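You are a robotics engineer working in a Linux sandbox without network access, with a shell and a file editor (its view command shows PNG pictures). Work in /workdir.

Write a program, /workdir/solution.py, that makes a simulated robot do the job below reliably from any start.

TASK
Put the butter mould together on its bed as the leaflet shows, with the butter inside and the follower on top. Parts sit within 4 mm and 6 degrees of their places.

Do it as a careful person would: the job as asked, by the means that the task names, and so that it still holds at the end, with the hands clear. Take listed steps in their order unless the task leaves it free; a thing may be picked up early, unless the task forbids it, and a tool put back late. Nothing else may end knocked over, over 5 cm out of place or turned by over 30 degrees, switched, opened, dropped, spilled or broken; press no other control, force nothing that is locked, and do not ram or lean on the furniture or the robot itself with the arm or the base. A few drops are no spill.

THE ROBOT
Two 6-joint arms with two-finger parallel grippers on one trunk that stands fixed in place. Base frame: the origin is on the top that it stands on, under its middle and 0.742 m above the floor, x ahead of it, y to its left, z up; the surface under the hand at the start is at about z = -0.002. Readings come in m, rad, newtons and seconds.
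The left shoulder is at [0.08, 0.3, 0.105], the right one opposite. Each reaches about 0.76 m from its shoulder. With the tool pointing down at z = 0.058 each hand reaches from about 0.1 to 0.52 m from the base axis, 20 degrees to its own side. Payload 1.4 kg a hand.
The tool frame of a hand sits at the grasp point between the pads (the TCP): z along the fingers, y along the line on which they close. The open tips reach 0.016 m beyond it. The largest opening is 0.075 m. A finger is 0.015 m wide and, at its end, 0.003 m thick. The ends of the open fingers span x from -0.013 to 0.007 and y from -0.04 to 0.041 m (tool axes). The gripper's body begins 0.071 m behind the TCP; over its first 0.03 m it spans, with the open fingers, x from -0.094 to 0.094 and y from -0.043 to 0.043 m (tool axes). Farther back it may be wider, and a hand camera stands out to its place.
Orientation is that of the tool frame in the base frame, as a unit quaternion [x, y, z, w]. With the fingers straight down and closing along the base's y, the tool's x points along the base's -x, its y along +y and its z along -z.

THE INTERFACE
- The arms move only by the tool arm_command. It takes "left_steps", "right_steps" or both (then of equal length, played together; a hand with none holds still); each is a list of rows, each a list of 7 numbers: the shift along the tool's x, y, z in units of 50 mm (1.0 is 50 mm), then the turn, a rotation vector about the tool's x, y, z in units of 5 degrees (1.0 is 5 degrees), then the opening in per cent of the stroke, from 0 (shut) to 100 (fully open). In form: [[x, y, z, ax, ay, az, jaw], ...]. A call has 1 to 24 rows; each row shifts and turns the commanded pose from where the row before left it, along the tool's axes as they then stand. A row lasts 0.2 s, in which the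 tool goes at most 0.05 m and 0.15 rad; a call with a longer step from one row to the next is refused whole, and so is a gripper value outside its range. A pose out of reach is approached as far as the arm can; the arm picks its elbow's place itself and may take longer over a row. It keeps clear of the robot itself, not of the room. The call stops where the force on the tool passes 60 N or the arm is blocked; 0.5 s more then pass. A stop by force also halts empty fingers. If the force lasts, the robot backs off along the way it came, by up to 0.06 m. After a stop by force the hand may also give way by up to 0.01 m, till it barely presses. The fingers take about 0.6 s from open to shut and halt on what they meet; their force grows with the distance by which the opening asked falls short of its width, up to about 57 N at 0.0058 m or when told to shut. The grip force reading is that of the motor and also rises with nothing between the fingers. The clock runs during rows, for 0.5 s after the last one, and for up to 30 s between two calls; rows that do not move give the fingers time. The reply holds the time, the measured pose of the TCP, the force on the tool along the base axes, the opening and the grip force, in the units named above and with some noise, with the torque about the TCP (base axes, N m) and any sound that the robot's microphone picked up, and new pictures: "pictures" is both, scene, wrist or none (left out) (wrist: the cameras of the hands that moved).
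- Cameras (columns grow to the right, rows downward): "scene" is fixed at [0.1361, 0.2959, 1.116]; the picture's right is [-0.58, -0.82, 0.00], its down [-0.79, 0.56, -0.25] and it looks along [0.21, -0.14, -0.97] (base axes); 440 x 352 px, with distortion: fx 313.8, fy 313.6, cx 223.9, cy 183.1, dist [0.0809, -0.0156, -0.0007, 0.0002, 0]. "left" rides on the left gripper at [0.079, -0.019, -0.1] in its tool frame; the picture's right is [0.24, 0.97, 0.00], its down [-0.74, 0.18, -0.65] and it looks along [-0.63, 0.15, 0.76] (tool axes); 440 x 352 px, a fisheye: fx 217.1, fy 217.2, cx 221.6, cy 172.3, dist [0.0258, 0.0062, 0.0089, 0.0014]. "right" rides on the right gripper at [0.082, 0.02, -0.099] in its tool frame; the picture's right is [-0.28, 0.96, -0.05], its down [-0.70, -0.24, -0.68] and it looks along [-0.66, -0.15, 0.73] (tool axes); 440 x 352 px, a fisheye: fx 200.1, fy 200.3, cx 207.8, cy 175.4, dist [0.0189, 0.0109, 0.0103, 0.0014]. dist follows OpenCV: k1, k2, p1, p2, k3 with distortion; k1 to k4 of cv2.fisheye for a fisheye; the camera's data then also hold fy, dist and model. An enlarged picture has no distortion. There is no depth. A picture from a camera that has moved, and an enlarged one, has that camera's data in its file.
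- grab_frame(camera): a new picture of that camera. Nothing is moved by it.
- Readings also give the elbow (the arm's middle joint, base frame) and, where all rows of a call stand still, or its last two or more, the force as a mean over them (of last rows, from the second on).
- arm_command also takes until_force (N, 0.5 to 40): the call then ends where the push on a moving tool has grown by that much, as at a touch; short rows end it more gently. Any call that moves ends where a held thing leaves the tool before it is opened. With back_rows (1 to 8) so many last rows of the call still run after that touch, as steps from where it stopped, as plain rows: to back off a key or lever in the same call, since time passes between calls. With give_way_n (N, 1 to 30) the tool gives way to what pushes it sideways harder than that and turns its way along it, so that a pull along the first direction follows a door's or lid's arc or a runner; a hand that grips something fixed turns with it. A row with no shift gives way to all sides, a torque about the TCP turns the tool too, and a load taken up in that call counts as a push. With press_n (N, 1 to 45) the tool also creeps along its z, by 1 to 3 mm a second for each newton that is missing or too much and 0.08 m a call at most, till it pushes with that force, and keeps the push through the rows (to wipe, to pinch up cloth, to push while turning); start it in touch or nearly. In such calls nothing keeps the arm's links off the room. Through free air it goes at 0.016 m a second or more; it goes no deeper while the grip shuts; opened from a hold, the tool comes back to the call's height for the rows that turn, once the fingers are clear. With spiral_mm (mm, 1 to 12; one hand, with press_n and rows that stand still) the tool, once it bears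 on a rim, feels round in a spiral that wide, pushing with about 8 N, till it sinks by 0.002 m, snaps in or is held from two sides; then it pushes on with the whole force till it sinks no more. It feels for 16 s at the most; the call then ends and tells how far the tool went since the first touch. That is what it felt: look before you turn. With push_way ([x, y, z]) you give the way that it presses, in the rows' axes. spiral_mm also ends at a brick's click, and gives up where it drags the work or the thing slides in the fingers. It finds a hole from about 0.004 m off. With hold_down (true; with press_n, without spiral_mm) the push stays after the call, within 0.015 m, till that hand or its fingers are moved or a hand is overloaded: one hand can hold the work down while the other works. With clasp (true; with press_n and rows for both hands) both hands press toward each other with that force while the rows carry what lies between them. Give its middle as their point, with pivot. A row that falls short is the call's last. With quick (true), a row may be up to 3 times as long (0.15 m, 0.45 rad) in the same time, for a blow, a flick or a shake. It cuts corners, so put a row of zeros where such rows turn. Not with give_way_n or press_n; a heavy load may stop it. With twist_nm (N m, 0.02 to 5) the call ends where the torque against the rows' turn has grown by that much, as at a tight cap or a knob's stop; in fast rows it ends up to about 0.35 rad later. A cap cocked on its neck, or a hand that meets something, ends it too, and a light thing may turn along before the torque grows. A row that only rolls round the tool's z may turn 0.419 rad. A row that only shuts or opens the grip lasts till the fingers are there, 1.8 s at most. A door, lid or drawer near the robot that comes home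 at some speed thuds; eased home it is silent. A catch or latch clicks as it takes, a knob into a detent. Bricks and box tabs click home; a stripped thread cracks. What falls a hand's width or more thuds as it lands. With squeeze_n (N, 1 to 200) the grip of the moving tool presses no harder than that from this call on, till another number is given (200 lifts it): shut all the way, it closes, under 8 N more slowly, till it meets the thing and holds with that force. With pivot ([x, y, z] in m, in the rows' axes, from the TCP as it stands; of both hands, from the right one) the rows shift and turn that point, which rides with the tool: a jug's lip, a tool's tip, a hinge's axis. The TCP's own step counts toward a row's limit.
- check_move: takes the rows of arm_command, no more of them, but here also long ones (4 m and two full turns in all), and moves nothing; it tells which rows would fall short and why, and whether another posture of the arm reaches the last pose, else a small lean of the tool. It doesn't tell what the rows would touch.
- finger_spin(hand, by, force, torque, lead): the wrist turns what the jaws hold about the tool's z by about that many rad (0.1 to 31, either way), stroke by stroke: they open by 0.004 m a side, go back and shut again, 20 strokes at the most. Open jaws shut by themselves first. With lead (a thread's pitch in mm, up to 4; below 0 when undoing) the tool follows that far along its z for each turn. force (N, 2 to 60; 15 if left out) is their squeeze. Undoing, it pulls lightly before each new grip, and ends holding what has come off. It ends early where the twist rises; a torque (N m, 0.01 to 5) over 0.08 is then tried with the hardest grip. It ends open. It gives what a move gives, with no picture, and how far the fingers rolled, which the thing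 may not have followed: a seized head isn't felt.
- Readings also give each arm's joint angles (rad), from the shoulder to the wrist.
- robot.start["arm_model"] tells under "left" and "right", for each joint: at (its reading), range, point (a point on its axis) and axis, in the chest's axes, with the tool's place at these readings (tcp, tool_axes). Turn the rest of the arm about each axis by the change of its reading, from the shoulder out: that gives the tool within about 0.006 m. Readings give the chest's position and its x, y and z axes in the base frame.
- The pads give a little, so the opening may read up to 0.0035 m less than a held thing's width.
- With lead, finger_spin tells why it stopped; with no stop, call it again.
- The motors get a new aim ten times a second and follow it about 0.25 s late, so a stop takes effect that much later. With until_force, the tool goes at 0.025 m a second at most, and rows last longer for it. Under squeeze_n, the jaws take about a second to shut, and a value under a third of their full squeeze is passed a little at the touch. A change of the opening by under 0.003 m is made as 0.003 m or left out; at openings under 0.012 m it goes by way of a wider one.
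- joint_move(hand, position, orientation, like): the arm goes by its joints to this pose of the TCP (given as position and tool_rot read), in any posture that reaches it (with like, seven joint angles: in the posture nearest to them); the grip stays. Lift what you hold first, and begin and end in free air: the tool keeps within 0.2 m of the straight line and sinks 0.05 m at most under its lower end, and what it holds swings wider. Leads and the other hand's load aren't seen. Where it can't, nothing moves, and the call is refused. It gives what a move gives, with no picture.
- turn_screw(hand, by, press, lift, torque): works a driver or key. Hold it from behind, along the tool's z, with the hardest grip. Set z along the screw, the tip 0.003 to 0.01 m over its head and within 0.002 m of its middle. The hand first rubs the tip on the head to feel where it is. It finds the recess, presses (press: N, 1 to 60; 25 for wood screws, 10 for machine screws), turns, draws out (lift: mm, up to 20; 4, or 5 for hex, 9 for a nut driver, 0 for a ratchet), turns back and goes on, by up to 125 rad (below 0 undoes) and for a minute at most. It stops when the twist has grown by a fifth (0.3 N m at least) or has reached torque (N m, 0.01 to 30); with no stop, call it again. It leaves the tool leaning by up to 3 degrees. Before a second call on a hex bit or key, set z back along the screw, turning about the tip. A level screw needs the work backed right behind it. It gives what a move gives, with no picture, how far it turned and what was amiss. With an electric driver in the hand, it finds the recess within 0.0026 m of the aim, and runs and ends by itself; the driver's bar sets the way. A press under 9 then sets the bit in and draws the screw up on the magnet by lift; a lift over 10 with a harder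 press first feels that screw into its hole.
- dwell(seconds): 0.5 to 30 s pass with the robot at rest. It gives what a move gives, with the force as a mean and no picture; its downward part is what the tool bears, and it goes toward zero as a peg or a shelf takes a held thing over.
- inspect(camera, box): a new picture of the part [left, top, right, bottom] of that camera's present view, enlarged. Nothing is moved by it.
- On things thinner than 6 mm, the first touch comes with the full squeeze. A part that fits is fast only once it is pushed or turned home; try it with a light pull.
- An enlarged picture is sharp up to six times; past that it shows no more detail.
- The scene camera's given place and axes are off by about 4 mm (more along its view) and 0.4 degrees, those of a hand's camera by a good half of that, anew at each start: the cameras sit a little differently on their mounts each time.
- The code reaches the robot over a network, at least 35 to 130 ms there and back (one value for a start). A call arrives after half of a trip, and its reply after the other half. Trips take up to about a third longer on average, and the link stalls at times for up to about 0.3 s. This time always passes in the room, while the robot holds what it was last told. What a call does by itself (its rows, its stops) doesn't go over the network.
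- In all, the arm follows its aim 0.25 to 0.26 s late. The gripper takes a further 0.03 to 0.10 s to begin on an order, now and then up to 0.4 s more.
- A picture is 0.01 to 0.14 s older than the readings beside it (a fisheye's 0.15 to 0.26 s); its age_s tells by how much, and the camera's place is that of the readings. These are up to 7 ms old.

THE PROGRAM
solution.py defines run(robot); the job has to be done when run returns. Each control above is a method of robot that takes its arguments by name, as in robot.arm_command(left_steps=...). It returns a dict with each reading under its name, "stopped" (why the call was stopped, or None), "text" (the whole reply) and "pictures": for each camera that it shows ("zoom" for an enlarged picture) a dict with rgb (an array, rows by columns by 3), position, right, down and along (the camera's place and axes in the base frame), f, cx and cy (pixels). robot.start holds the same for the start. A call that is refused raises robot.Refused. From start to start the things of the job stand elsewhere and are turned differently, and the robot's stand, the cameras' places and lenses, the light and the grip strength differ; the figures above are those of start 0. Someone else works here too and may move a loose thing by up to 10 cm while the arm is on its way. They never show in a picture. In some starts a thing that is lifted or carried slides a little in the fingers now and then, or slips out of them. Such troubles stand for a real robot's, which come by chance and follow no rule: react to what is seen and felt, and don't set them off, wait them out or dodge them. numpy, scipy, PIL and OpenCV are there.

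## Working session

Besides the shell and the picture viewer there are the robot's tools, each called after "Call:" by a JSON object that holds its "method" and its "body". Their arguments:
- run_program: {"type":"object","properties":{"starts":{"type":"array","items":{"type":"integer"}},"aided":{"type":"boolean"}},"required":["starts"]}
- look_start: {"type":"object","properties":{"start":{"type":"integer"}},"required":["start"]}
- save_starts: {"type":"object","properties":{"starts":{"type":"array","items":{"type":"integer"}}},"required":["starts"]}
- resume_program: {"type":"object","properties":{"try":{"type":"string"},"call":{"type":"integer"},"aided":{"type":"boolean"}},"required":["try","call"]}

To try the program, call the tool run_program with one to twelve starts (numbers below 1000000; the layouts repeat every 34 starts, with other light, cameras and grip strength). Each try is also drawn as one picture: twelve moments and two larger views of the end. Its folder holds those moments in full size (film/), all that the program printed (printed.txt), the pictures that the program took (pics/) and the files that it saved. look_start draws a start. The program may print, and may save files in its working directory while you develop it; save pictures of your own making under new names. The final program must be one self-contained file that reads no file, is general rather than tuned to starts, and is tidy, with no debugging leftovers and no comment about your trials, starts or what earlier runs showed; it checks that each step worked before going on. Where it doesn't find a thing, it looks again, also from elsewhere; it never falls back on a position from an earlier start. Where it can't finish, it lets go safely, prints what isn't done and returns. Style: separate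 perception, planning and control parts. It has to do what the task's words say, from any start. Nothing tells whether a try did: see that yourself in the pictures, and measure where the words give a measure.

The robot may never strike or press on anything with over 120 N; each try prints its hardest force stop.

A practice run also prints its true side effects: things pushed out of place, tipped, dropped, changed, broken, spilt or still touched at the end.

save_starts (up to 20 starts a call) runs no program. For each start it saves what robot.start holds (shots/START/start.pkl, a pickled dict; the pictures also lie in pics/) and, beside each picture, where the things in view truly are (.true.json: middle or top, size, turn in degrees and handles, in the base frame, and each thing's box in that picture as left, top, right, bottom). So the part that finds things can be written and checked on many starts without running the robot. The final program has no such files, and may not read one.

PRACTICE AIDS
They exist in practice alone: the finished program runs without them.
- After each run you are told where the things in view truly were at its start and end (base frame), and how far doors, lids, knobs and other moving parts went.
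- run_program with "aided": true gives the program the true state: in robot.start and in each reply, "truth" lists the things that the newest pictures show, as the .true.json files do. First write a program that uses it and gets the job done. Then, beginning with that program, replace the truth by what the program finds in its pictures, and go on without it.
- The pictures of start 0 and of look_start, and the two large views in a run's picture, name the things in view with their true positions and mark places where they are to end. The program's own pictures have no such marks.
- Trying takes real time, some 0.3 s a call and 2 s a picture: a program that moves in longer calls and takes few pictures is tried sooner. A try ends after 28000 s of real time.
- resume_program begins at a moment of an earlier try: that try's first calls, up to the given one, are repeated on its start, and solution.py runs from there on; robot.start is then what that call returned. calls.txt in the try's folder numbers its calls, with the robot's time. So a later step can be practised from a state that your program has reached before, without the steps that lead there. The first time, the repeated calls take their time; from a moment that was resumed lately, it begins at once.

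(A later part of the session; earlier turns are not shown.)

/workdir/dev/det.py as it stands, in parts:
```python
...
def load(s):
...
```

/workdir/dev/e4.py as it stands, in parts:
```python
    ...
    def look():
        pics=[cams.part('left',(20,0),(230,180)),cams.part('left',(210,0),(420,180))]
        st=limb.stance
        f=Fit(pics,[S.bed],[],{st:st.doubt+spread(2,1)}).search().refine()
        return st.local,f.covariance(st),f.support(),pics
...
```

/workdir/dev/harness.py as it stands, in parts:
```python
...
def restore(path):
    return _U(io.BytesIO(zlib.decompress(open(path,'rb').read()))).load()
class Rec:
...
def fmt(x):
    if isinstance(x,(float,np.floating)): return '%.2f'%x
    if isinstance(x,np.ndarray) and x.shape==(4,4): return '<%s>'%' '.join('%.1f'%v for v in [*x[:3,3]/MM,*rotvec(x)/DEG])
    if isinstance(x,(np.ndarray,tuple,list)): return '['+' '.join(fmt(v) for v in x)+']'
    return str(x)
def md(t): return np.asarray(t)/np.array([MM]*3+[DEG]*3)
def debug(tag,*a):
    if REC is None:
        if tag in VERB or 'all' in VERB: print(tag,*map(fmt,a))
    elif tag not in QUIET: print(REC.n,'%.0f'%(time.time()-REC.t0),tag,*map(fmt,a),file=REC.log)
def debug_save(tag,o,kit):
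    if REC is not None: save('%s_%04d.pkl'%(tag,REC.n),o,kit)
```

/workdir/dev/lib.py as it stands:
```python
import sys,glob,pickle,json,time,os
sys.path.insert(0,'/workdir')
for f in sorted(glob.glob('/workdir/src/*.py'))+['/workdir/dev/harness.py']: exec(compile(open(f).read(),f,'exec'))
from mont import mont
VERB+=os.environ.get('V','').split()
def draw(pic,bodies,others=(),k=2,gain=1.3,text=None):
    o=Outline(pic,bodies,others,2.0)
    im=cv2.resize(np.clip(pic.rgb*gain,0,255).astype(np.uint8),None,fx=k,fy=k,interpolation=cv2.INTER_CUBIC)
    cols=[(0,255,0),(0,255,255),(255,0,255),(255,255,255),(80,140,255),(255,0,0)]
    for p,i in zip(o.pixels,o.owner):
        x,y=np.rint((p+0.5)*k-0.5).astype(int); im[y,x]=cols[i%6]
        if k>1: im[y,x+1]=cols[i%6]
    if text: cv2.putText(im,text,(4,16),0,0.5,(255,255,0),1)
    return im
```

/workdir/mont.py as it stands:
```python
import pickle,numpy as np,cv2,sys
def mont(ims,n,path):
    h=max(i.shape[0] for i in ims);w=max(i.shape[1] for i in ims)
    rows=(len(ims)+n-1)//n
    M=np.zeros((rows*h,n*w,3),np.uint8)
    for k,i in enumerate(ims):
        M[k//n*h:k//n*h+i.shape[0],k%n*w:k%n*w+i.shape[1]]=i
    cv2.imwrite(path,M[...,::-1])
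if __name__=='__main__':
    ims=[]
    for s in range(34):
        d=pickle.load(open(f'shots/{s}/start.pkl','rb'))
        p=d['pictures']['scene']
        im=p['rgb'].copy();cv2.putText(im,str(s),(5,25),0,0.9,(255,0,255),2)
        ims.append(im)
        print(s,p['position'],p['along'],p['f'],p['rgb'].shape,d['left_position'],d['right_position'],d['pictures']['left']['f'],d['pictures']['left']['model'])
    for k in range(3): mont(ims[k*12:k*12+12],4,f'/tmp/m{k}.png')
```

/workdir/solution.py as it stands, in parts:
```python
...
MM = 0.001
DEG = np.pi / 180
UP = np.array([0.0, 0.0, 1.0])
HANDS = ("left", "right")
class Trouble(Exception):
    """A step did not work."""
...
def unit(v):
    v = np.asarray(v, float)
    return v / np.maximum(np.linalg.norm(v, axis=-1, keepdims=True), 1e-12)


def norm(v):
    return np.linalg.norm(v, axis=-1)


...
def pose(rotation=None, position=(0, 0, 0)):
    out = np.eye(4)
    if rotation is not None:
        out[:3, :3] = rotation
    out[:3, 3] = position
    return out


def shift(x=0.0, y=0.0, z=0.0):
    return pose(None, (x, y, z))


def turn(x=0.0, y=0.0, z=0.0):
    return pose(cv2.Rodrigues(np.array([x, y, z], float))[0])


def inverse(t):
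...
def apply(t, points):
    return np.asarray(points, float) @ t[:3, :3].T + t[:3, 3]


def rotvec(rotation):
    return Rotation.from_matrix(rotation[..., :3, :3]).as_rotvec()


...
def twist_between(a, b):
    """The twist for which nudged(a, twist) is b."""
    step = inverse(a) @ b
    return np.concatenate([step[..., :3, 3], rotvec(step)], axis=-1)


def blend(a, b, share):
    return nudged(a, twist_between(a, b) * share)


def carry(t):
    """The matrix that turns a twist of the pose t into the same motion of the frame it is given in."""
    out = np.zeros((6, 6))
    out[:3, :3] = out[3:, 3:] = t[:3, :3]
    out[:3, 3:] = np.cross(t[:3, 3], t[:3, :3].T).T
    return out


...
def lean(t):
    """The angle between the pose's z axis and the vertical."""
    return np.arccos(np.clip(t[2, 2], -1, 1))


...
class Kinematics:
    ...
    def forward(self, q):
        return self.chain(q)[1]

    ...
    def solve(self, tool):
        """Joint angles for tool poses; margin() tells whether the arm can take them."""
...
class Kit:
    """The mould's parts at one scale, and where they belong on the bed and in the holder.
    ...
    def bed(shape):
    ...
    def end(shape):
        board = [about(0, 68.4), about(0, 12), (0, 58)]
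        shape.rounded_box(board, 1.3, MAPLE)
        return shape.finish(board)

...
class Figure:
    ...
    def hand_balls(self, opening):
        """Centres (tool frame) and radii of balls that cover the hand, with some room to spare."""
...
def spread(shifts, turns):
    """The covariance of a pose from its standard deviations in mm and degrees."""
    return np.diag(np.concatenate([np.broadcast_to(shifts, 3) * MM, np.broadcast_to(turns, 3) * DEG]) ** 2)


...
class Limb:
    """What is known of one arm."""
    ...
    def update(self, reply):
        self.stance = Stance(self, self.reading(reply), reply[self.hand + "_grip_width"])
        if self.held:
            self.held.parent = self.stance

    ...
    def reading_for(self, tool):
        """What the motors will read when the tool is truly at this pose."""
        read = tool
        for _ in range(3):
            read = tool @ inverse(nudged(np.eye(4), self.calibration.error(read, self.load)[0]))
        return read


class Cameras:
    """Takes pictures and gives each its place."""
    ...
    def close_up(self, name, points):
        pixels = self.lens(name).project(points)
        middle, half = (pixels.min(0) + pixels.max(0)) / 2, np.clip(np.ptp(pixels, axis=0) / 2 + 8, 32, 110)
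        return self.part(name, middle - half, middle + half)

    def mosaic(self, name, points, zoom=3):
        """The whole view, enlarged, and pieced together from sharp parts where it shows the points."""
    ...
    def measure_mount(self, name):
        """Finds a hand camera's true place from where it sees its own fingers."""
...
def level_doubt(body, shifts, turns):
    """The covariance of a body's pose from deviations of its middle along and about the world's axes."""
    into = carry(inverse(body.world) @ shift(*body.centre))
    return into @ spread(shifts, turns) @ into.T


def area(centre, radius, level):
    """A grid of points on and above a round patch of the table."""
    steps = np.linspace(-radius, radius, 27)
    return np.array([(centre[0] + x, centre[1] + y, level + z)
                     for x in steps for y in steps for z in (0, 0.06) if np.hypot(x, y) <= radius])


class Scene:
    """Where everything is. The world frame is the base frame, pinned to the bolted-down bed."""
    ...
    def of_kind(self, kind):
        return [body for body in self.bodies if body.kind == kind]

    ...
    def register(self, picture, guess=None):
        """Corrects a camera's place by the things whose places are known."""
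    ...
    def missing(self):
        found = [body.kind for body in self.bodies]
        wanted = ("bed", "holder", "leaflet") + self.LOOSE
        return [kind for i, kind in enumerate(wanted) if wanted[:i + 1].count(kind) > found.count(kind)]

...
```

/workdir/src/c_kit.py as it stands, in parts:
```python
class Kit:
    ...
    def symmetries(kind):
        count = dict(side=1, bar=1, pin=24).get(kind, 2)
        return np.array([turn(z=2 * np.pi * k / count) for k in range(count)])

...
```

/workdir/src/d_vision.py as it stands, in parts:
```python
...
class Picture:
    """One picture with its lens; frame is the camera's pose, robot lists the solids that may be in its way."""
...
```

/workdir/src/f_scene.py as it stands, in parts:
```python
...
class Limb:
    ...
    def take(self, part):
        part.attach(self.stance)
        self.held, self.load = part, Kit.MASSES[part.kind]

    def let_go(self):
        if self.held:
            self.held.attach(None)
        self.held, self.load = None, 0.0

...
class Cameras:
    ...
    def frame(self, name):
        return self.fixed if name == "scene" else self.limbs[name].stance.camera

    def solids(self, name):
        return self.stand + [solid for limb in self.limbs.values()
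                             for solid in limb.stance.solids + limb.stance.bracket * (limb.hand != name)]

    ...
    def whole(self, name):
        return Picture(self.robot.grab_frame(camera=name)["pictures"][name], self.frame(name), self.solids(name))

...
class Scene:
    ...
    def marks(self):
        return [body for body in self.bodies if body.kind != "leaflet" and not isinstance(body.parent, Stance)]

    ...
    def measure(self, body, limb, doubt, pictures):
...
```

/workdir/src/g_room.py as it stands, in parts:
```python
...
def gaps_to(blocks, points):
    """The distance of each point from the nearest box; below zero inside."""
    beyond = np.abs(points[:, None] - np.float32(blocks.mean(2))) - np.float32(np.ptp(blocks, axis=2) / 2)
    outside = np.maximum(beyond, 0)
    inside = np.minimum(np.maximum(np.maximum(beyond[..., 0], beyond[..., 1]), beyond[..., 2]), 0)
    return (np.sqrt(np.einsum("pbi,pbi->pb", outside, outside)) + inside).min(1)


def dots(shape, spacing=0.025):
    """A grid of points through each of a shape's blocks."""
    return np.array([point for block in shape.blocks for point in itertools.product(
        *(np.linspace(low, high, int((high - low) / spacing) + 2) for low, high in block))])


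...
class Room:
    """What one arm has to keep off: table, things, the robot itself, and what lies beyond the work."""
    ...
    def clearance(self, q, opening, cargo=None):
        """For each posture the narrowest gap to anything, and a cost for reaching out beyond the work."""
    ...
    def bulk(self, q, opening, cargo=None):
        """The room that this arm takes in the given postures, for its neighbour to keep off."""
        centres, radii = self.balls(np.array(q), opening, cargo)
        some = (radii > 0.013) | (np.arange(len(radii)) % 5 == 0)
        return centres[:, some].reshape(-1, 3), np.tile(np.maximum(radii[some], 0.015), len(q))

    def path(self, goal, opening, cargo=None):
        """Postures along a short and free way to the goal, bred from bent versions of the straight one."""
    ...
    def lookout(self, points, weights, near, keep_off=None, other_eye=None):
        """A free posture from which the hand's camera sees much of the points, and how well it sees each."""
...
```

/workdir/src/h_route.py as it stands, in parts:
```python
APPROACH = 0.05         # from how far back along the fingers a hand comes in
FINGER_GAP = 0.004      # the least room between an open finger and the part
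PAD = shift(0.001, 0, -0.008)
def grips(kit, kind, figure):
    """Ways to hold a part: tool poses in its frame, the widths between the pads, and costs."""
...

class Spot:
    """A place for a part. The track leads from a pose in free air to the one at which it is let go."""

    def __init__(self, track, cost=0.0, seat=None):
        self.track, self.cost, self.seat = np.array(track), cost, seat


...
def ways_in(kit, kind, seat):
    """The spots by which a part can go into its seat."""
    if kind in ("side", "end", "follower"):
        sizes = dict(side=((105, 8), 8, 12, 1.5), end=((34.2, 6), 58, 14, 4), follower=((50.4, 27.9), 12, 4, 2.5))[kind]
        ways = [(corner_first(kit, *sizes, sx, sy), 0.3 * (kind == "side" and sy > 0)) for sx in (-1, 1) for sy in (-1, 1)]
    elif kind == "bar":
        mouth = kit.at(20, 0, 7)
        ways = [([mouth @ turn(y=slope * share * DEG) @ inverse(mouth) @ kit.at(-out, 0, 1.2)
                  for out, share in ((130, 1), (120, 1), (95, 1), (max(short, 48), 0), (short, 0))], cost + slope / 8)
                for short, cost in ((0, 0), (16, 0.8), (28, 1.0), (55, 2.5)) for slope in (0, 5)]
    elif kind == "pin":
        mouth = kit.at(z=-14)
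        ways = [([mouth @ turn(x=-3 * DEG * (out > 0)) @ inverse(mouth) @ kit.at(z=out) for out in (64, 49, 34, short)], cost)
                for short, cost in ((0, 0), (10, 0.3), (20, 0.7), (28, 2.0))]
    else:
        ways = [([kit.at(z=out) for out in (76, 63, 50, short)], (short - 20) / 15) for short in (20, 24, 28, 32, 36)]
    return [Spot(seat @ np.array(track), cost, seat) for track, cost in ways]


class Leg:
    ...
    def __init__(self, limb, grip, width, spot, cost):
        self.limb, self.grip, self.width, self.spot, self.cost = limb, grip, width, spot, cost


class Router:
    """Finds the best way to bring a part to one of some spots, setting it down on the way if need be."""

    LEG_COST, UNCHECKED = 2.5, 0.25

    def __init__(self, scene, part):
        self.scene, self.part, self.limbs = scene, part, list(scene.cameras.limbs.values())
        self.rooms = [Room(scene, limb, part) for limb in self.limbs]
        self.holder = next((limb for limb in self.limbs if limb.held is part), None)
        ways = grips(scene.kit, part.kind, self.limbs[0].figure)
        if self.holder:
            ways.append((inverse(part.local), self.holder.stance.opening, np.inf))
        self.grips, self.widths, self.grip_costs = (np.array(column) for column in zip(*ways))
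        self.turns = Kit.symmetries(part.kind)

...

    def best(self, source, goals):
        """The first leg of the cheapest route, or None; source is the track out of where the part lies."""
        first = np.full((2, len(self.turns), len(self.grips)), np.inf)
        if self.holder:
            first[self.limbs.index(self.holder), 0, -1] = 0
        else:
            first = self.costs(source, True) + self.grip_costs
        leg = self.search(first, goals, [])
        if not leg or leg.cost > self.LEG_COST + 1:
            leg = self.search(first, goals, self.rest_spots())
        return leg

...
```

```bash
cd /workdir && cat > src/i_control.py <<'EOF'


# ======================================================================================
# Control
# ======================================================================================

class Arm:
    """Moves one arm. The soft joints stop short of their aim, so the aim is set ahead by a lead."""

    ROW_UNITS = np.array([0.05] * 3 + [5 * DEG] * 3)
    MOST_LEAD = np.array([5 * MM] * 3 + [1.5 * DEG] * 3)

    def __init__(self, robot, limb, limbs):
        self.robot, self.limb, self.limbs, self.jaw = robot, limb, limbs, 100.0
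        self.rebase()

    def rebase(self):
        """Counts from where the tool has come to rest in free air."""
        self.aim = self.target = self.limb.stance.read
        self.lead = np.zeros(6)

    def play(self, aims, **options):
        aims = np.array([self.aim, *aims])
        rows = [[*map(float, step), self.jaw] for step in twist_between(aims[:-1], aims[1:]).round(9) / self.ROW_UNITS]
        self.aim = aims[-1]
        for first in range(0, len(rows), 24):
            try:
                reply = self.robot.arm_command(**{self.limb.hand + "_steps": rows[first:first + 24]}, **options)
            except self.robot.Refused as refusal:
                self.rebase()
                raise Trouble(str(refusal))
            for limb in self.limbs.values():
                limb.update(reply)
            self.force = np.array(reply[self.limb.hand + "_wrist_force"])
            if reply["stopped"]:
                self.rebase()
                raise Trouble(reply["stopped"])

    def sweep(self, postures, pace=1.0):
        """Runs through joint readings, with a soft start and end."""
        kin = self.limb.kin
        poses = kin.forward(np.clip(postures, kin.LOW, kin.HIGH))
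        poses[0] = self.limb.stance.read
        steps = twist_between(poses[:-1], poses[1:])
        clock = np.append(0, np.cumsum(np.maximum(norm(steps[:, :3]) / 0.04, norm(steps[:, 3:]) / 0.14) + 1e-9)) / pace
        count = int(clock[-1]) + 3
        speeds = np.minimum(np.minimum(np.arange(count) + 1, count - np.arange(count)), 3)
        places = np.interp(np.cumsum(speeds) / speeds.sum() * clock[-1], clock, np.arange(len(poses))) - 1e-9
        self.rebase()
        self.play([blend(poses[int(at)], poses[int(at) + 1], at % 1) for at in places] + [poses[-1]])
        self.rebase()

    def travel(self, path, pace=1.0):
        """Follows a planned path of true postures."""
        limb, kin = self.limb, self.limb.kin
        ends = kin.solve(np.array([limb.stance.read, limb.reading_for(kin.forward(path[-1]))])) - path[[0, -1]]
        self.sweep(path + np.linspace(*ends, len(path)), pace)

    def miss(self):
        """From the reading to the target, along and about the world's axes."""
        read = self.limb.stance.read
        return np.append(self.target[:3, 3] - read[:3, 3], rotvec(self.target @ inverse(read)))

    def steer(self, target, tries, within, speed=0.008):
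        self.target = target
        for _ in range(tries):
            aim = pose(turn(*self.lead[3:])[:3, :3] @ target[:3, :3], target[:3, 3] + self.lead[:3])
            step = twist_between(self.aim, aim)
            count = int(max(norm(step[:3]) / speed, norm(step[3:]) / speed / 8)) + 1
            self.play([blend(self.aim, aim, (k + 1) / count) for k in range(count)] + [aim])
            miss = self.miss()
            if max(norm(miss[:3]), 0.12 * norm(miss[3:])) < within:
                break
            self.lead = np.clip(self.lead + miss, -self.MOST_LEAD, self.MOST_LEAD)

    def glide(self, tool, within=np.inf):
        """Goes straight to a true pose through free air."""
        self.rebase()
        self.steer(self.limb.reading_for(tool), 6, within, 0.012)
        debug("glide", md(self.miss()), md(self.lead), self.force)

    def ease(self, tool, stride=0.008):
        """Leads the tool to a true pose through light touches; False where something stops it."""
        start, goal = self.target, self.limb.reading_for(tool)
        way = goal[:3, 3] - start[:3, 3]
        count = int(norm(way) / stride) + 1
        for k in range(1, count + 1):
            self.steer(blend(start, goal, k / count), 3 if k == count else 1, 1.0 * MM, 0.005)
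            debug("ease", k, count, md(self.miss()), md(self.lead), self.force)
            if norm(self.miss()[:3]) > 5.5 * MM and not self.wiggle():
                return False
        return True

    def wiggle(self):
        """Rocks the tool while it goes on pushing; True if that has freed it."""
        way, aim = unit(self.miss()[:3]), self.aim
        rocks = []
        for k in range(14):
            size = np.sin(np.pi * (k + 1) / 14)
            aside, about = (np.sin(k * rate + np.arange(3) * 2.1) * size for rate in (1.1, 0.75))
            rocks.append(shift(*np.cross(way, aside) * 6 * MM) @ aim @ turn(*about * 1.5 * DEG))
        self.play(rocks)
        debug("wiggle", md(self.miss()), self.force)
        return norm(self.miss()[:3]) < 4 * MM

    def relax(self):
        """Takes the push off whatever the tool touches."""
        self.lead = np.zeros(6)
        self.steer(self.limb.stance.read, 1, np.inf)

    def open(self, width):
        jaw = float(np.clip(100 * width / WIDEST, 0, 100))
        if abs(jaw - self.jaw) > 1:
            self.jaw = jaw
            self.play([self.aim])

    def shut(self, squeeze):
        self.jaw = 0.0
        self.play([self.aim] * 3, squeeze_n=squeeze)
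        for _ in range(4):
            before = self.limb.stance.opening
            self.play([self.aim])
            if before - self.limb.stance.opening < MM:
                break
        debug("shut", self.limb.stance.opening / MM, REC.last[self.limb.hand + "_finger_force"])
EOF
python - <<'EOF'
s=open('/workdir/src/h_route.py').read()
s=s.replace('''class Spot:''','''def pokes(shape, point, way, figure):
    """Ways to push a part with shut fingers near a point of it, in the form that grips() gives."""
    balls, found = figure.hand_balls(0.0), []
    for tilt, side, roll in itertools.product((0, 15, 30, 45, 58), range(0, 360, 30), range(0, 360, 45)):
        tool = shift(*point) @ turn(z=side * DEG) @ turn(y=np.pi - tilt * DEG) @ turn(z=(roll - side) * DEG) @ shift(-0.002, 0, -0.013)
        for back in np.arange(0, 0.012, 0.0005) if tilt or not side else ():
            poke = shift(*(-back * way)) @ tool
            gaps = gaps_to(shape.blocks, apply(poke, balls[:, :3])) - balls[:, 3]
            if gaps.min() > 0:
                found += [(poke, 0.0, 100 * back)] * bool(balls[gaps < 0.004, 2].min() > -0.03)
                break
    return found


class Spot:''')
s=s.replace('''    def __init__(self, scene, part):''','''    def __init__(self, scene, part, ways=None):''')
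s=s.replace('''        ways = grips(scene.kit''','''        ways = ways or grips(scene.kit''')
s=s.replace('''    def best(self, source, goals):''','''    def best(self, source, goals, direct=False):''').replace('''        if not leg or leg.cost > self.LEG_COST + 1:''','''        if not direct and (not leg or leg.cost > self.LEG_COST + 1):''')
s=s.replace('turn(x=-3 * DEG * (out > 0))','turn(x=-1.5 * DEG * (out > 0))').replace('(28, 2.0)','(28, 1.2)')
s=s.replace('''        self.limb, self.grip, self.width, self.spot, self.cost = limb, grip, width, spot, cost
''','''        self.limb, self.grip, self.width, self.spot, self.cost = limb, grip, width, spot, cost

    def postures(self, track):
        tools = track[[0, -1, -1]] @ self.grip
        tools[-1] = tools[-1] @ shift(z=-APPROACH)
        return list(self.limb.kin.solve(tools))
''')
open('/workdir/src/h_route.py','w').write(s)
EOF
cat > src/j_job.py <<'EOF'


# ======================================================================================
# The job
# ======================================================================================

class Job:
    """Looks, plans and moves, one carry at a time, till every part has been seen in its seat."""

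    OVERVIEW = dict(right=[(0.2, -0.1, 1.3, 1.45, 0, 0), (0.45, -0.2, 1.25, 1.4, -0.55, 1.5)],
                    left=[(0.5, -0.1, 1.3, 1.45, 0, 0), (1.2, -0.25, 1.6, 1.4, 0.6, -1.85)])
    SECOND_VIEW = (-0.35, -0.1, 1.4, 1.4, 0.7, -1.15)

    def __init__(self, robot):
        self.limbs = {hand: Limb(hand, robot.start) for hand in HANDS}
        self.arms = {limb: Arm(robot, limb, self.limbs) for limb in self.limbs.values()}
        self.cameras = Cameras(robot, self.limbs)
        self.scene = Scene(self.cameras)

    def other(self, limb):
        return next(other for other in self.arms if other is not limb)

    def room(self, limb):
        other = self.other(limb)
        return Room(self.scene, limb, limb.held, Room(self.scene, other).bulk([other.posture], other.stance.opening))

    def travel(self, limb, posture):
        cargo = apply(limb.held.local, dots(limb.held.shape)) if limb.held else None
        debug("travel", limb.hand, posture)
        self.arms[limb].travel(self.room(limb).path(posture, limb.stance.opening, cargo), 0.8 if limb.held else 1.0)

    # ---- looking ----

    def survey(self):
        scene, cameras = self.scene, self.cameras
        for hand, postures in self.OVERVIEW.items():
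            limb = self.limbs[hand]
            stops = [limb.kin.solve(limb.stance.read)] + postures
            self.arms[limb].sweep(np.concatenate([np.linspace(a, b, 30) for a, b in zip(stops, stops[1:])]))
            cameras.measure_mount(hand)
        points = area(scene.WORK_MIDDLE, scene.WORK_RADIUS, scene.level)
        pictures = [cameras.mosaic(name, points) for name in cameras.lenses]
        left = self.limbs["left"]
        self.arms[left].sweep(np.linspace(left.kin.solve(left.stance.read), self.SECOND_VIEW, 40))
        scene.survey(pictures + [cameras.mosaic("left", points)])
        debug("survey", scene.missing(), scene.kit.scale, scene.bed.local)

    def watch(self, leg, postures, points):
        """Sends the idle arm out of the way, to where its camera sees the points."""
        idle = self.other(leg.limb)
        taken = Room(self.scene, leg.limb).bulk(postures + [leg.limb.posture], WIDEST)
        posture = self.room(idle).lookout(points, np.ones(len(points)), 0.33, taken, self.cameras.fixed.local[:3, 3])[0]
        if norm(posture - idle.posture) > 0.01:
            self.travel(idle, posture)
            self.arms[idle].open(WIDEST)
            self.scene.register(self.cameras.close_up(idle.hand, apply(self.scene.bed.local, self.scene.bed.shape.corners)))

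    def locate(self, part, limb, site=None, shifts=4, turns=3):
        doubt = level_doubt(part, (shifts, shifts, shifts / 2), turns)
        if part is limb.held:
            into = carry(inverse(part.local) @ inverse(PAD))
            doubt = into @ spread((shifts, 0.7, shifts), (1, 2 * turns, 1.5)) @ into.T
        if not self.scene.locate(part, limb, doubt, site):
            raise Trouble("the %s is not where it was" % part.kind)

    # ---- the state of the mould ----

    def seats(self, kind):
        return [self.scene.bed.local @ seat for seat in self.scene.kit.seats()[kind]]

    def offset(self, part, seat):
        """The shift of a part's middle from its seat, in the seat's axes, and the angle between them."""
        angle = norm(rotvec(inverse(seat) @ part.world @ Kit.symmetries(part.kind))).min()
        return apply(inverse(seat), part.centre) - part.shape.centre, lean(part.world) if part.kind == "pin" else angle

    def sits(self, part, seat):
        away, angle = self.offset(part, seat)
        return part.parent is None and norm(away) < 3 * MM and angle < 5 * DEG

    def entered(self, part, seat):
        """Tells whether a part is some way into its seat."""
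        (away, angle), mm = self.offset(part, seat), self.scene.kit.mm
        way, depth = ((-1, 0, 0), 108) if part.kind == "bar" else (UP, dict(side=8, pin=42, follower=12).get(part.kind, 56))
        return angle < 12 * DEG and -4 * MM < away @ way < depth * mm and norm(np.cross(away, way)) < 6 * MM

    def way_out(self, part):
        """The track by which a part comes free of where it is."""
        if part.kind == "pin" and abs(part.local[2, 2]) < 0.95:
            part.local = part.local @ turn(z=np.arctan2(part.local[2, 1], part.local[2, 0]))
        for seat in self.seats(part.kind):
            if self.entered(part, seat):
                return np.array([pose(seat[:3, :3], ways_in(self.scene.kit, part.kind, seat)[0].track[0, :3, 3]), part.local])
        return np.array([shift(z=0.035) @ part.local, part.local])

    # ---- handling ----

    def fetch(self, part, leg):
        limb, arm = leg.limb, self.arms[leg.limb]
        before = part.local
        self.travel(limb, limb.kin.solve(part.local @ leg.grip @ shift(z=-APPROACH)))
        self.locate(part, limb)
        if norm(twist_between(before, part.local) * (1, 1, 1, 0.05, 0.05, 0.05)) > 0.012:
            return False
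        tool, room = part.local @ leg.grip, Room(self.scene, limb, part)
        openings = np.minimum(leg.width + 2 * np.array([0.011, 0.007, FINGER_GAP]), WIDEST)
        arm.open(max(openings, key=lambda opening: min(room.clearance(limb.kin.solve(tool)[None], opening)[0][0], 0.004)))
        arm.glide(tool @ shift(z=-0.028), 2 * MM)
        self.locate(part, limb, shifts=2, turns=2)
        arm.glide(part.local @ leg.grip, 1.2 * MM)
        arm.shut(5 if part.kind == "butter" else 200)
        if abs(limb.stance.opening - leg.width + 1.5 * MM) > 4.5 * MM:
            arm.open(leg.width + 0.02)
            arm.glide(limb.tool @ shift(z=-APPROACH))
            raise Trouble("the fingers missed the %s" % part.kind)
        lift = self.way_out(part)
        limb.take(part)
        arm.glide(lift[0] @ inverse(lift[1]) @ limb.tool)
        self.locate(part, limb)
        return True

    def deliver(self, part, leg):
        limb, arm, track = leg.limb, self.arms[leg.limb], leg.spot.track
        self.travel(limb, limb.kin.solve(track[0] @ inverse(part.local)))
        for _ in range(3):
            self.locate(part, limb, track[-1])
            arm.glide(track[0] @ inverse(part.local), 2 * MM)
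            arm.glide(track[1] @ inverse(part.local), 1.2 * MM)
            self.locate(part, limb, track[-1], 1.5, 1)
            arm.glide(track[1] @ inverse(part.local), 0.8 * MM)
            arm.rebase()
            if all(arm.ease(where @ inverse(part.local)) for where in track[2:]):
                arm.relax()
                self.locate(part, limb, None, 2, 2)
                away, angle = self.offset(part, track[-1])
                debug("placed", part.kind, away / MM, angle / DEG)
                if norm(away) < 3.5 * MM and angle < 5 * DEG:
                    return self.release(limb)
            arm.relax()
            arm.glide(shift(*(track[0] - track[-1])[:3, 3]) @ track[-1] @ inverse(part.local))
        raise Trouble("the %s does not go in" % part.kind)

    def release(self, limb):
        arm, part = self.arms[limb], limb.held
        limb.let_go()
        arm.open(limb.stance.opening + 2 * FINGER_GAP + 2 * MM)
        arm.glide(limb.tool @ shift(z=-APPROACH))
        for seat in self.seats(part.kind):
            if part.kind in ("pin", "butter") and self.entered(part, seat):
                part.local = shift(z=seat[2, 3] - part.local[2, 3]) @ part.local
        self.locate(part, limb)
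        debug("released", part.kind, [(self.offset(part, seat)[0] / MM, self.offset(part, seat)[1] / DEG) for seat in self.seats(part.kind) if self.entered(part, seat)])

    def push(self, part, point, way, goal):
        """Pushes a part at one of its points, along one of its axes, to a pose."""
        start = part.local @ shift(*(-0.01 * way))
        track = np.array([start, start, blend(start, goal, 0.5), goal])
        leg = Router(self.scene, part, pokes(part.shape, point, way, self.limbs["left"].figure)).best(track[:2], [Spot(track)], True)
        if not leg:
            raise Trouble("no way to push the %s" % part.kind)
        limb, arm = leg.limb, self.arms[leg.limb]
        self.watch(leg, leg.postures(track) + leg.postures(track[:2]), apply(goal, dots(part.shape)))
        arm.shut(200)
        self.travel(limb, limb.kin.solve(start @ leg.grip @ shift(z=-APPROACH)))
        self.locate(part, limb)
        arm.glide(start @ leg.grip, 1.5 * MM)
        arm.ease(goal @ leg.grip)
        arm.relax()
        arm.glide(shift(*(-0.008 * goal[:3, :3] @ way)) @ limb.tool)
        part.local = limb.tool @ inverse(leg.grip) @ shift(*(0.007 * way))
        arm.glide(limb.tool @ shift(z=-APPROACH))
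        self.locate(part, limb)
        debug("pushed", md(twist_between(goal, part.local)))

    def advance(self, kind):
        """Does one step toward filling the seats of one kind; False if they are filled."""
        scene, parts = self.scene, self.scene.of_kind(kind)
        seats = [seat for seat in self.seats(kind) if not any(self.sits(part, seat) for part in parts)]
        parts = [part for part in parts if not any(self.sits(part, seat) for seat in self.seats(kind))]
        if not seats:
            return False
        for part, seat in itertools.product(parts, seats):
            if kind == "bar" and part.parent is None and self.entered(part, seat):
                self.push(part, np.array([-12, 0, 12]) * scene.kit.mm, np.array([1.0, 0, 0]), seat @ shift(1.5 * MM))
                return True
        goals = [spot for seat in seats for spot in ways_in(scene.kit, kind, seat)]
        held = [part for part in parts if part.parent]
        plans = [(part, Router(scene, part).best(None if held else self.way_out(part), goals)) for part in held or parts]
        plans = [(part, leg) for part, leg in plans if leg]
        if not plans:
            raise Trouble("no way to bring a %s to its place" % kind)
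        part, leg = min(plans, key=lambda plan: plan[1].cost)
        postures = leg.postures(leg.spot.track) + ([] if held else leg.postures(self.way_out(part)))
        debug("LEG", kind, "held" * bool(held), leg.limb.hand, leg.cost, leg.grip, part.world, leg.spot.track[-1])
        self.watch(leg, postures, apply(leg.spot.track[1], dots(part.shape)))
        (self.deliver if held else self.fetch)(part, leg)
        return True
EOF
cat > dev/main.py <<'EOF'
def run(robot):
    global REC
    cfg=json.load(open('/workdir/cfg.json'))
    REC=robot=Rec(robot)
    if cfg.get('resume'):
        job=restore('/workdir/'+cfg['resume']);REC.n=int(cfg['resume'][-8:-4])
    else:
        job=Job(robot);job.survey()
    try:
        for kind in job.scene.kit.seats():
            for _ in range(12):
                debug_save('ck',job,job.scene.kit)
                if not job.advance(kind): break
            if kind==cfg.get('until'): break
    except Exception as e:
        debug('FAIL',traceback.format_exc());print(REC.n,repr(e))
    print('real %.0f wait %.0f'%(time.time()-REC.t0,REC.wait))
EOF
cat > mk.sh <<'EOF'
#!/bin/bash
# usage: mk.sh '{"resume":"runs/../ck_0123.pkl","until":"end"}'
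cd /workdir; echo "${1:-{\}}" > cfg.json; cat src/*.py dev/harness.py dev/main.py > solution.py; python -c "import ast;ast.parse(open('solution.py').read())"
EOF
chmod +x mk.sh; ./mk.sh; cat cfg.json
```

```text
{}
```

Call:
{"method": "run_program", "body": {"starts": [131], "aided": true}}

```text
start 131: the program ran to its end; ended at 353 s after 368 calls; force stops 0; side effects: none; picture: runs/012_start131/film.png
truly, at the start (base frame, m): long mould side middle [0.399, -0.127, 0.028], turned -168.0 degrees; short mould end middle [0.436, -0.06, 0.024], turned 12.0 degrees; tie bar middle [0.404, -0.267, 0.004], turned -57.0 degrees; brass pin middle [0.158, -0.002, -0.001], turned 150.0 degrees; long mould side middle [0.408, -0.172, 0.028], turned -168.0 degrees; short mould end middle [0.336, -0.082, 0.024], turned 12.0 degrees; tie bar middle [0.137, -0.219, 0.004], turned -166.0 degrees; brass pin middle [0.227, -0.062, -0.001], turned -95.0 degrees; butter pat middle [0.505, 0.257, 0.014], turned -80.0 degrees; knobbed follower middle [0.341, 0.184, 0.017], turned -172.0 degrees; board holder middle [0.397, -0.122, 0.001], turned -168.0 degrees; marble slab middle [0.588, 0.058, -0.003], turned 148.0 degrees; pin holder middle [0.066, 0.097, 0.013], turned -141.0 degrees; butter mould leaflet middle [0.802, -0.186, 0.129], turned -163.0 degrees
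truly, at the end (base frame, m): long mould side middle [0.336, 0.085, 0.036], turned -169.0 degrees; short mould end middle [0.396, 0.062, 0.04], turned 102.0 degrees; tie bar middle [0.404, -0.267, 0.004], turned -57.0 degrees; brass pin middle [0.158, -0.002, -0.001], turned 150.0 degrees; long mould side middle [0.35, 0.018, 0.036], turned 12.0 degrees; short mould end middle [0.29, 0.041, 0.04], turned 102.0 degrees; tie bar middle [0.137, -0.219, 0.004], turned -166.0 degrees; brass pin middle [0.227, -0.062, -0.001], turned -95.0 degrees; butter pat middle [0.505, 0.257, 0.014], turned -80.0 degrees; knobbed follower middle [0.341, 0.184, 0.017], turned -172.0 degrees; marble slab middle [0.588, 0.058, -0.003], turned 148.0 degrees
368 Refused('the op, or a key or number that it needs')
real 478 wait 399
```

```bash
cd /workdir && cut -c1-190 runs/012_start131/log.txt | head -42; echo ...; tail -22 runs/012_start131/log.txt | cut -c1-190; grep -E "placed|released|wiggle|STOP|SOUND" runs/012_start131/log.txt; du -sh runs/012_start131
```

```text
43 35 found holder 1.03
43 37 found leaflet [1.16] 1.02
43 38 found butter 2.70
43 40 found follower 2.31
43 46 found block 2.94
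43 48 found bar 2.27
43 50 found bar 1.66
43 58 found pin 1.75
43 65 found pin 1.71
43 65 survey [] 0.92 <353.2 55.3 16.1 -0.0 -0.0 -168.6>
43 65 route side 0.50 8 1 [[1 14 2]]
43 65 route side 0.50 8 1 [[1 14 2]]
43 65 LEG side  right 0.50 <4.9 0.0 47.1 173.9 0.0 -46.6> <407.9 -123.6 0.5 0.2 -0.4 -167.7> <346.4 89.2 8.7 -0.0 -0.0 -168.6>
43 65 lookout left 4802 0.40 [-0.05 0.55 0.96 1.43 0.52 1.57]
43 65 travel left [-0.05 0.55 0.96 1.43 0.52 1.57]
45 85 travel right [0.53 0.06 1.94 0.64 0.16 0.27]
50 91 look side  4 0.59 947 0.97 0.87 all 0.60 body [0.02 -0.04 -0.25 -0.16 -0.03 -0.06] hand [-9.92 -1.70 -2.91 -0.06 0.97 -0.55]
52 93 glide [0.30 0.43 -0.22 0.25 -0.15 -0.33] [0.00 0.00 0.00 0.00 0.00 0.00] [-0.10 0.20 0.10]
56 96 look side  4 0.56 962 0.97 0.93 all 0.59 body [-0.06 0.01 -0.05 0.02 0.05 0.05] hand [-0.43 0.58 -0.44 -0.06 0.04 -0.09]
57 97 glide [0.31 -0.40 0.82 0.15 -0.07 0.26] [0.00 0.00 0.00 0.00 0.00 0.00] [0.00 0.10 0.70]
59 100 shut 14.40 54.20
60 101 glide [3.80 1.85 8.65 0.68 -1.13 -0.10] [0.00 0.00 0.00 0.00 0.00 0.00] [0.60 -0.70 -1.30]
64 104 look side held 4 0.57 1025 0.95 0.87 all 0.60 body [0.73 0.23 -1.24 -0.07 -0.18 -0.10] hand [-0.27 -0.42 -0.03 0.05 0.04 0.01]
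64 105 route side 0.25 8 1 [[1 50 2]]
64 105 LEG side held right 0.25 <4.5 -0.2 46.5 -173.6 0.3 46.9> <402.7 -126.8 25.6 -1.9 -1.0 -167.7> <346.4 89.2 8.7 -0.0 -0.0 -168.6>
64 105 lookout left 0 0.63 [-0.07 0.53 0.99 1.41 0.52 1.56]
64 105 travel right [1.08 0.80 0.91 1.20 0.55 0.76]
69 113 look side held 4 0.60 1051 0.96 0.88 all 0.56 body [0.00 -0.01 0.14 0.01 0.04 -0.03] hand [-6.12 -5.93 4.03 0.80 0.42 -0.32]
73 119 glide [-0.10 -0.06 1.72 0.23 -0.06 -0.08] [-1.19 -2.28 5.00 0.79 -0.05 0.16] [0.20 -0.60 -1.40]
75 121 glide [-0.63 0.38 -0.91 -0.19 0.03 0.03] [-0.03 -0.92 -2.31 -0.16 0.28 -0.09] [-0.20 1.10 -0.40]
79 124 look side held 4 0.64 1085 0.93 0.88 all 0.56 body [0.02 -0.03 0.06 -0.00 -0.00 -0.04] hand [0.65 0.17 0.45 0.06 -0.00 -0.07]
80 126 glide [-0.00 0.21 -0.36 -0.12 0.04 0.05] [0.00 0.00 0.00 0.00 0.00 0.00] [0.10 0.90 -0.50]
82 129 ease 1 1 [0.18 0.24 0.21 -0.23 0.03 0.02] [0.48 -0.96 -5.00 -0.35 0.13 -0.02] [0.40 1.30 0.20]
85 132 ease 1 1 [0.25 0.56 0.48 0.28 -0.03 -0.06] [-1.32 -0.83 -4.62 -0.56 0.25 -0.02] [0.00 -0.90 -0.40]
88 136 ease 1 1 [-0.67 -0.60 0.05 -0.48 0.18 0.01] [-3.02 -3.12 -4.58 -1.02 1.10 -0.08] [1.50 1.80 0.20]
91 139 ease 1 1 [0.35 0.64 -1.29 0.51 -0.33 0.08] [-1.58 1.60 -5.00 0.22 0.43 0.20] [-0.30 -0.20 -0.90]
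92 141 ease 1 2 [0.61 -0.25 1.57 0.64 0.33 -0.05] [-0.97 1.35 -3.43 0.87 0.75 0.16] [1.20 1.20 0.60]
93 142 ease 2 2 [0.27 -0.24 0.43 -0.21 0.07 0.12] [-0.97 1.35 -3.43 0.87 0.75 0.16] [-0.20 0.90 -0.20]
94 143 ease 1 1 [0.34 -0.51 -0.51 -0.21 0.07 0.12] [-0.97 1.35 -3.43 0.87 0.75 0.16] [0.00 0.20 1.60]
99 148 look side held 4 0.54 815 0.93 0.87 all 0.55 body [-0.15 -0.00 -0.02 -0.01 0.06 -0.03] hand [0.46 -0.29 0.21 0.13 0.14 -0.21]
99 148 placed side [0.46 0.21 0.75] 0.18
101 150 glide [-1.44 0.02 0.58 -0.09 0.06 -0.00] [0.00 0.00 0.00 0.00 0.00 0.00] [-0.20 -1.30 -0.70]
...
  File "solution.py", line 2072, in advance
    self.watch(leg, postures, apply(leg.spot.track[1], dots(part.shape)))
    ~~~~~~~~~~^^^^^^^^^^^^^^^^^^^^^^^^^^^^^^^^^^^^^^^^^^^^^^^^^^^^^^^^^^^
  File "solution.py", line 1934, in watch
    self.scene.register(self.cameras.close_up(idle.hand, apply(self.scene.bed.local, self.scene.bed.shape.corners)))
                        ~~~~~~~~~~~~~~~~~~~~~^^^^^^^^^^^^^^^^^^^^^^^^^^^^^^^^^^^^^^^^^^^^^^^^^^^^^^^^^^^^^^^^^^^^^^
  File "solution.py", line 1095, in close_up
    return self.part(name, middle - half, middle + half)
           ~~~~~~~~~^^^^^^^^^^^^^^^^^^^^^^^^^^^^^^^^^^^^
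  File "solution.py", line 1090, in part
    return Picture(self.robot.inspect(camera=name, box=box)["pictures"]["zoom"], self.frame(name), self.solids(name))
                   ~~~~~~~~~~~~~~~~~~^^^^^^^^^^^^^^^^^^^^^^
  File "solution.py", line 2113, in call
    s.n+=1;t=time.time();r=f(**k);s.wait+=time.time()-t;s.t=r.get('time',s.t);s.last=r
                           ~^^^^^
           ~~~~~~~~~~~~^^
Refused: the op, or a key or number that it needs

99 148 placed side [0.46 0.21 0.75] 0.18
105 153 released side [[[-0.34 -0.44 0.02] 0.15]]
153 208 placed side [-0.87 -1.02 1.72] 0.24
159 213 released side []
214 279 placed side [0.06 -0.00 1.09] 0.40
220 285 released side [[[0.05 -0.24 0.01] 0.40]]
288 374 placed end [0.48 -0.26 1.74] 0.71
294 380 released end [[[0.75 -0.39 0.41] 0.55]]
359 465 placed end [0.69 -0.47 0.94] 0.78
365 471 released end [[[0.36 -0.58 -0.08] 0.29]]
171M	runs/012_start131
```

```bash
cd /workdir && python - <<'EOF'
s=open('src/f_scene.py').read()
s=s.replace('''        return Picture(self.robot.inspect(camera=name, box=box)["pictures"]["zoom"], self.frame(name), self.solids(name))
''','''        try:
            return Picture(self.robot.inspect(camera=name, box=box)["pictures"]["zoom"], self.frame(name), self.solids(name))
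        except self.robot.Refused:
            debug("REFUSED", name, box)
            return self.whole(name)
''')
open('src/f_scene.py','w').write(s)
s=open('src/i_control.py').read()
s=s.replace('[5 * MM] * 3 + [1.5','[6 * MM, 6 * MM, 8 * MM] + [1.5')
open('src/i_control.py','w').write(s)
s=open('src/j_job.py').read()
s=s.replace('inverse(lift[1]) @ limb.tool)','inverse(lift[1]) @ limb.tool, 5 * MM)')
s=s.replace('''self.scene.register(self.cameras.close_up(idle.hand, apply(self.scene.bed.local, self.scene.bed.shape.corners)))''','''self.scene.register(self.cameras.whole(idle.hand))''')
open('src/j_job.py','w').write(s)
EOF
cat > dev/look.py <<'EOF'
# usage: look.py run_dir n1 n2 ...   (re-measures saved looks, draws overlays)
exec(open('/workdir/dev/lib.py').read())
VERB+=['look'];ims=[]
for n in sys.argv[2:]:
    S,b,limb,doubt,P=restore(glob.glob('runs/%s*/look_%04d.pkl'%(sys.argv[1],int(n)))[0])
    t=time.time();ok=S.measure(b,limb,doubt,P) if not os.environ.get('RAW') else 0;print(n,ok,'%.1fs'%(time.time()-t),fmt(inverse(S.bed.local)@b.world))
    row=[draw(p,[b]+[m for m in S.marks() if m is not b],S.bodies,1,text=n) for p in P]
    ims+=row+[row[0]*0]*(4-len(row))
mont(ims,4,'/tmp/a.png')
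EOF
ls runs/012_start131 | tr '\n' ' '; python dev/look.py 012 79 $(ls runs/012_start131/look* | tail -3 | cut -c24-27); ./mk.sh '{"resume":"runs/012_start131/ck_0365.pkl"}'; tail -5 runs/012_start131/calls.txt | cut -c1-200
```

```text
calls.txt ck_0043.pkl ck_0064.pkl ck_0105.pkl ck_0129.pkl ck_0159.pkl ck_0182.pkl ck_0220.pkl ck_0247.pkl ck_0294.pkl ck_0316.pkl ck_0365.pkl film film.png log.txt look_0050.pkl look_0056.pkl look_0064.pkl look_0069.pkl look_0079.pkl look_0099.pkl look_0105.pkl look_0113.pkl look_0120.pkl look_0129.pkl look_0136.pkl look_0145.pkl look_0153.pkl look_0159.pkl look_0167.pkl look_0173.pkl look_0182.pkl look_0187.pkl look_0193.pkl look_0214.pkl look_0220.pkl look_0227.pkl look_0236.pkl look_0247.pkl look_0252.pkl look_0262.pkl look_0288.pkl look_0294.pkl look_0301.pkl look_0307.pkl look_0316.pkl look_0321.pkl look_0331.pkl look_0359.pkl look_0365.pkl pics printed.txt solution.py look side held 4 0.64 1085 0.93 0.88 all 0.56 body [0.02 -0.03 0.06 -0.00 -0.00 -0.04] hand [0.65 0.17 0.45 0.06 -0.00 -0.07]
79 True 0.9s <-2.9 -31.3 7.9 11.9 1.6 -0.1>
look end held 4 0.57 331 0.69 0.87 all 0.55 body [0.03 -0.07 0.06 -0.08 0.13 -0.04] hand [0.30 0.58 0.29 -0.10 0.09 -0.04]
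0331 True 0.6s <-55.6 1.8 60.5 14.0 7.9 89.7>
look end held 4 0.44 32 0.35 0.19 all 0.54 body [1.33 -0.09 -0.20 -0.06 -0.67 -0.28] hand [0.44 0.17 0.46 -0.11 -0.04 0.01]
0359 True 0.5s <-52.7 1.0 0.9 0.4 -0.7 89.8>
look end  4 0.57 265 0.71 0.42 all 0.55 body [-0.70 0.34 -1.02 0.19 0.74 0.46] hand [-1.14 1.32 0.70 -0.02 -0.03 -0.10]
0365 True 0.7s <-53.1 0.4 -0.1 -0.0 0.0 90.3>
363 344.3 s inspect
364 344.4 s inspect
365 344.5 s inspect
366 351.2 s arm_command
367 352.4 s arm_command
```

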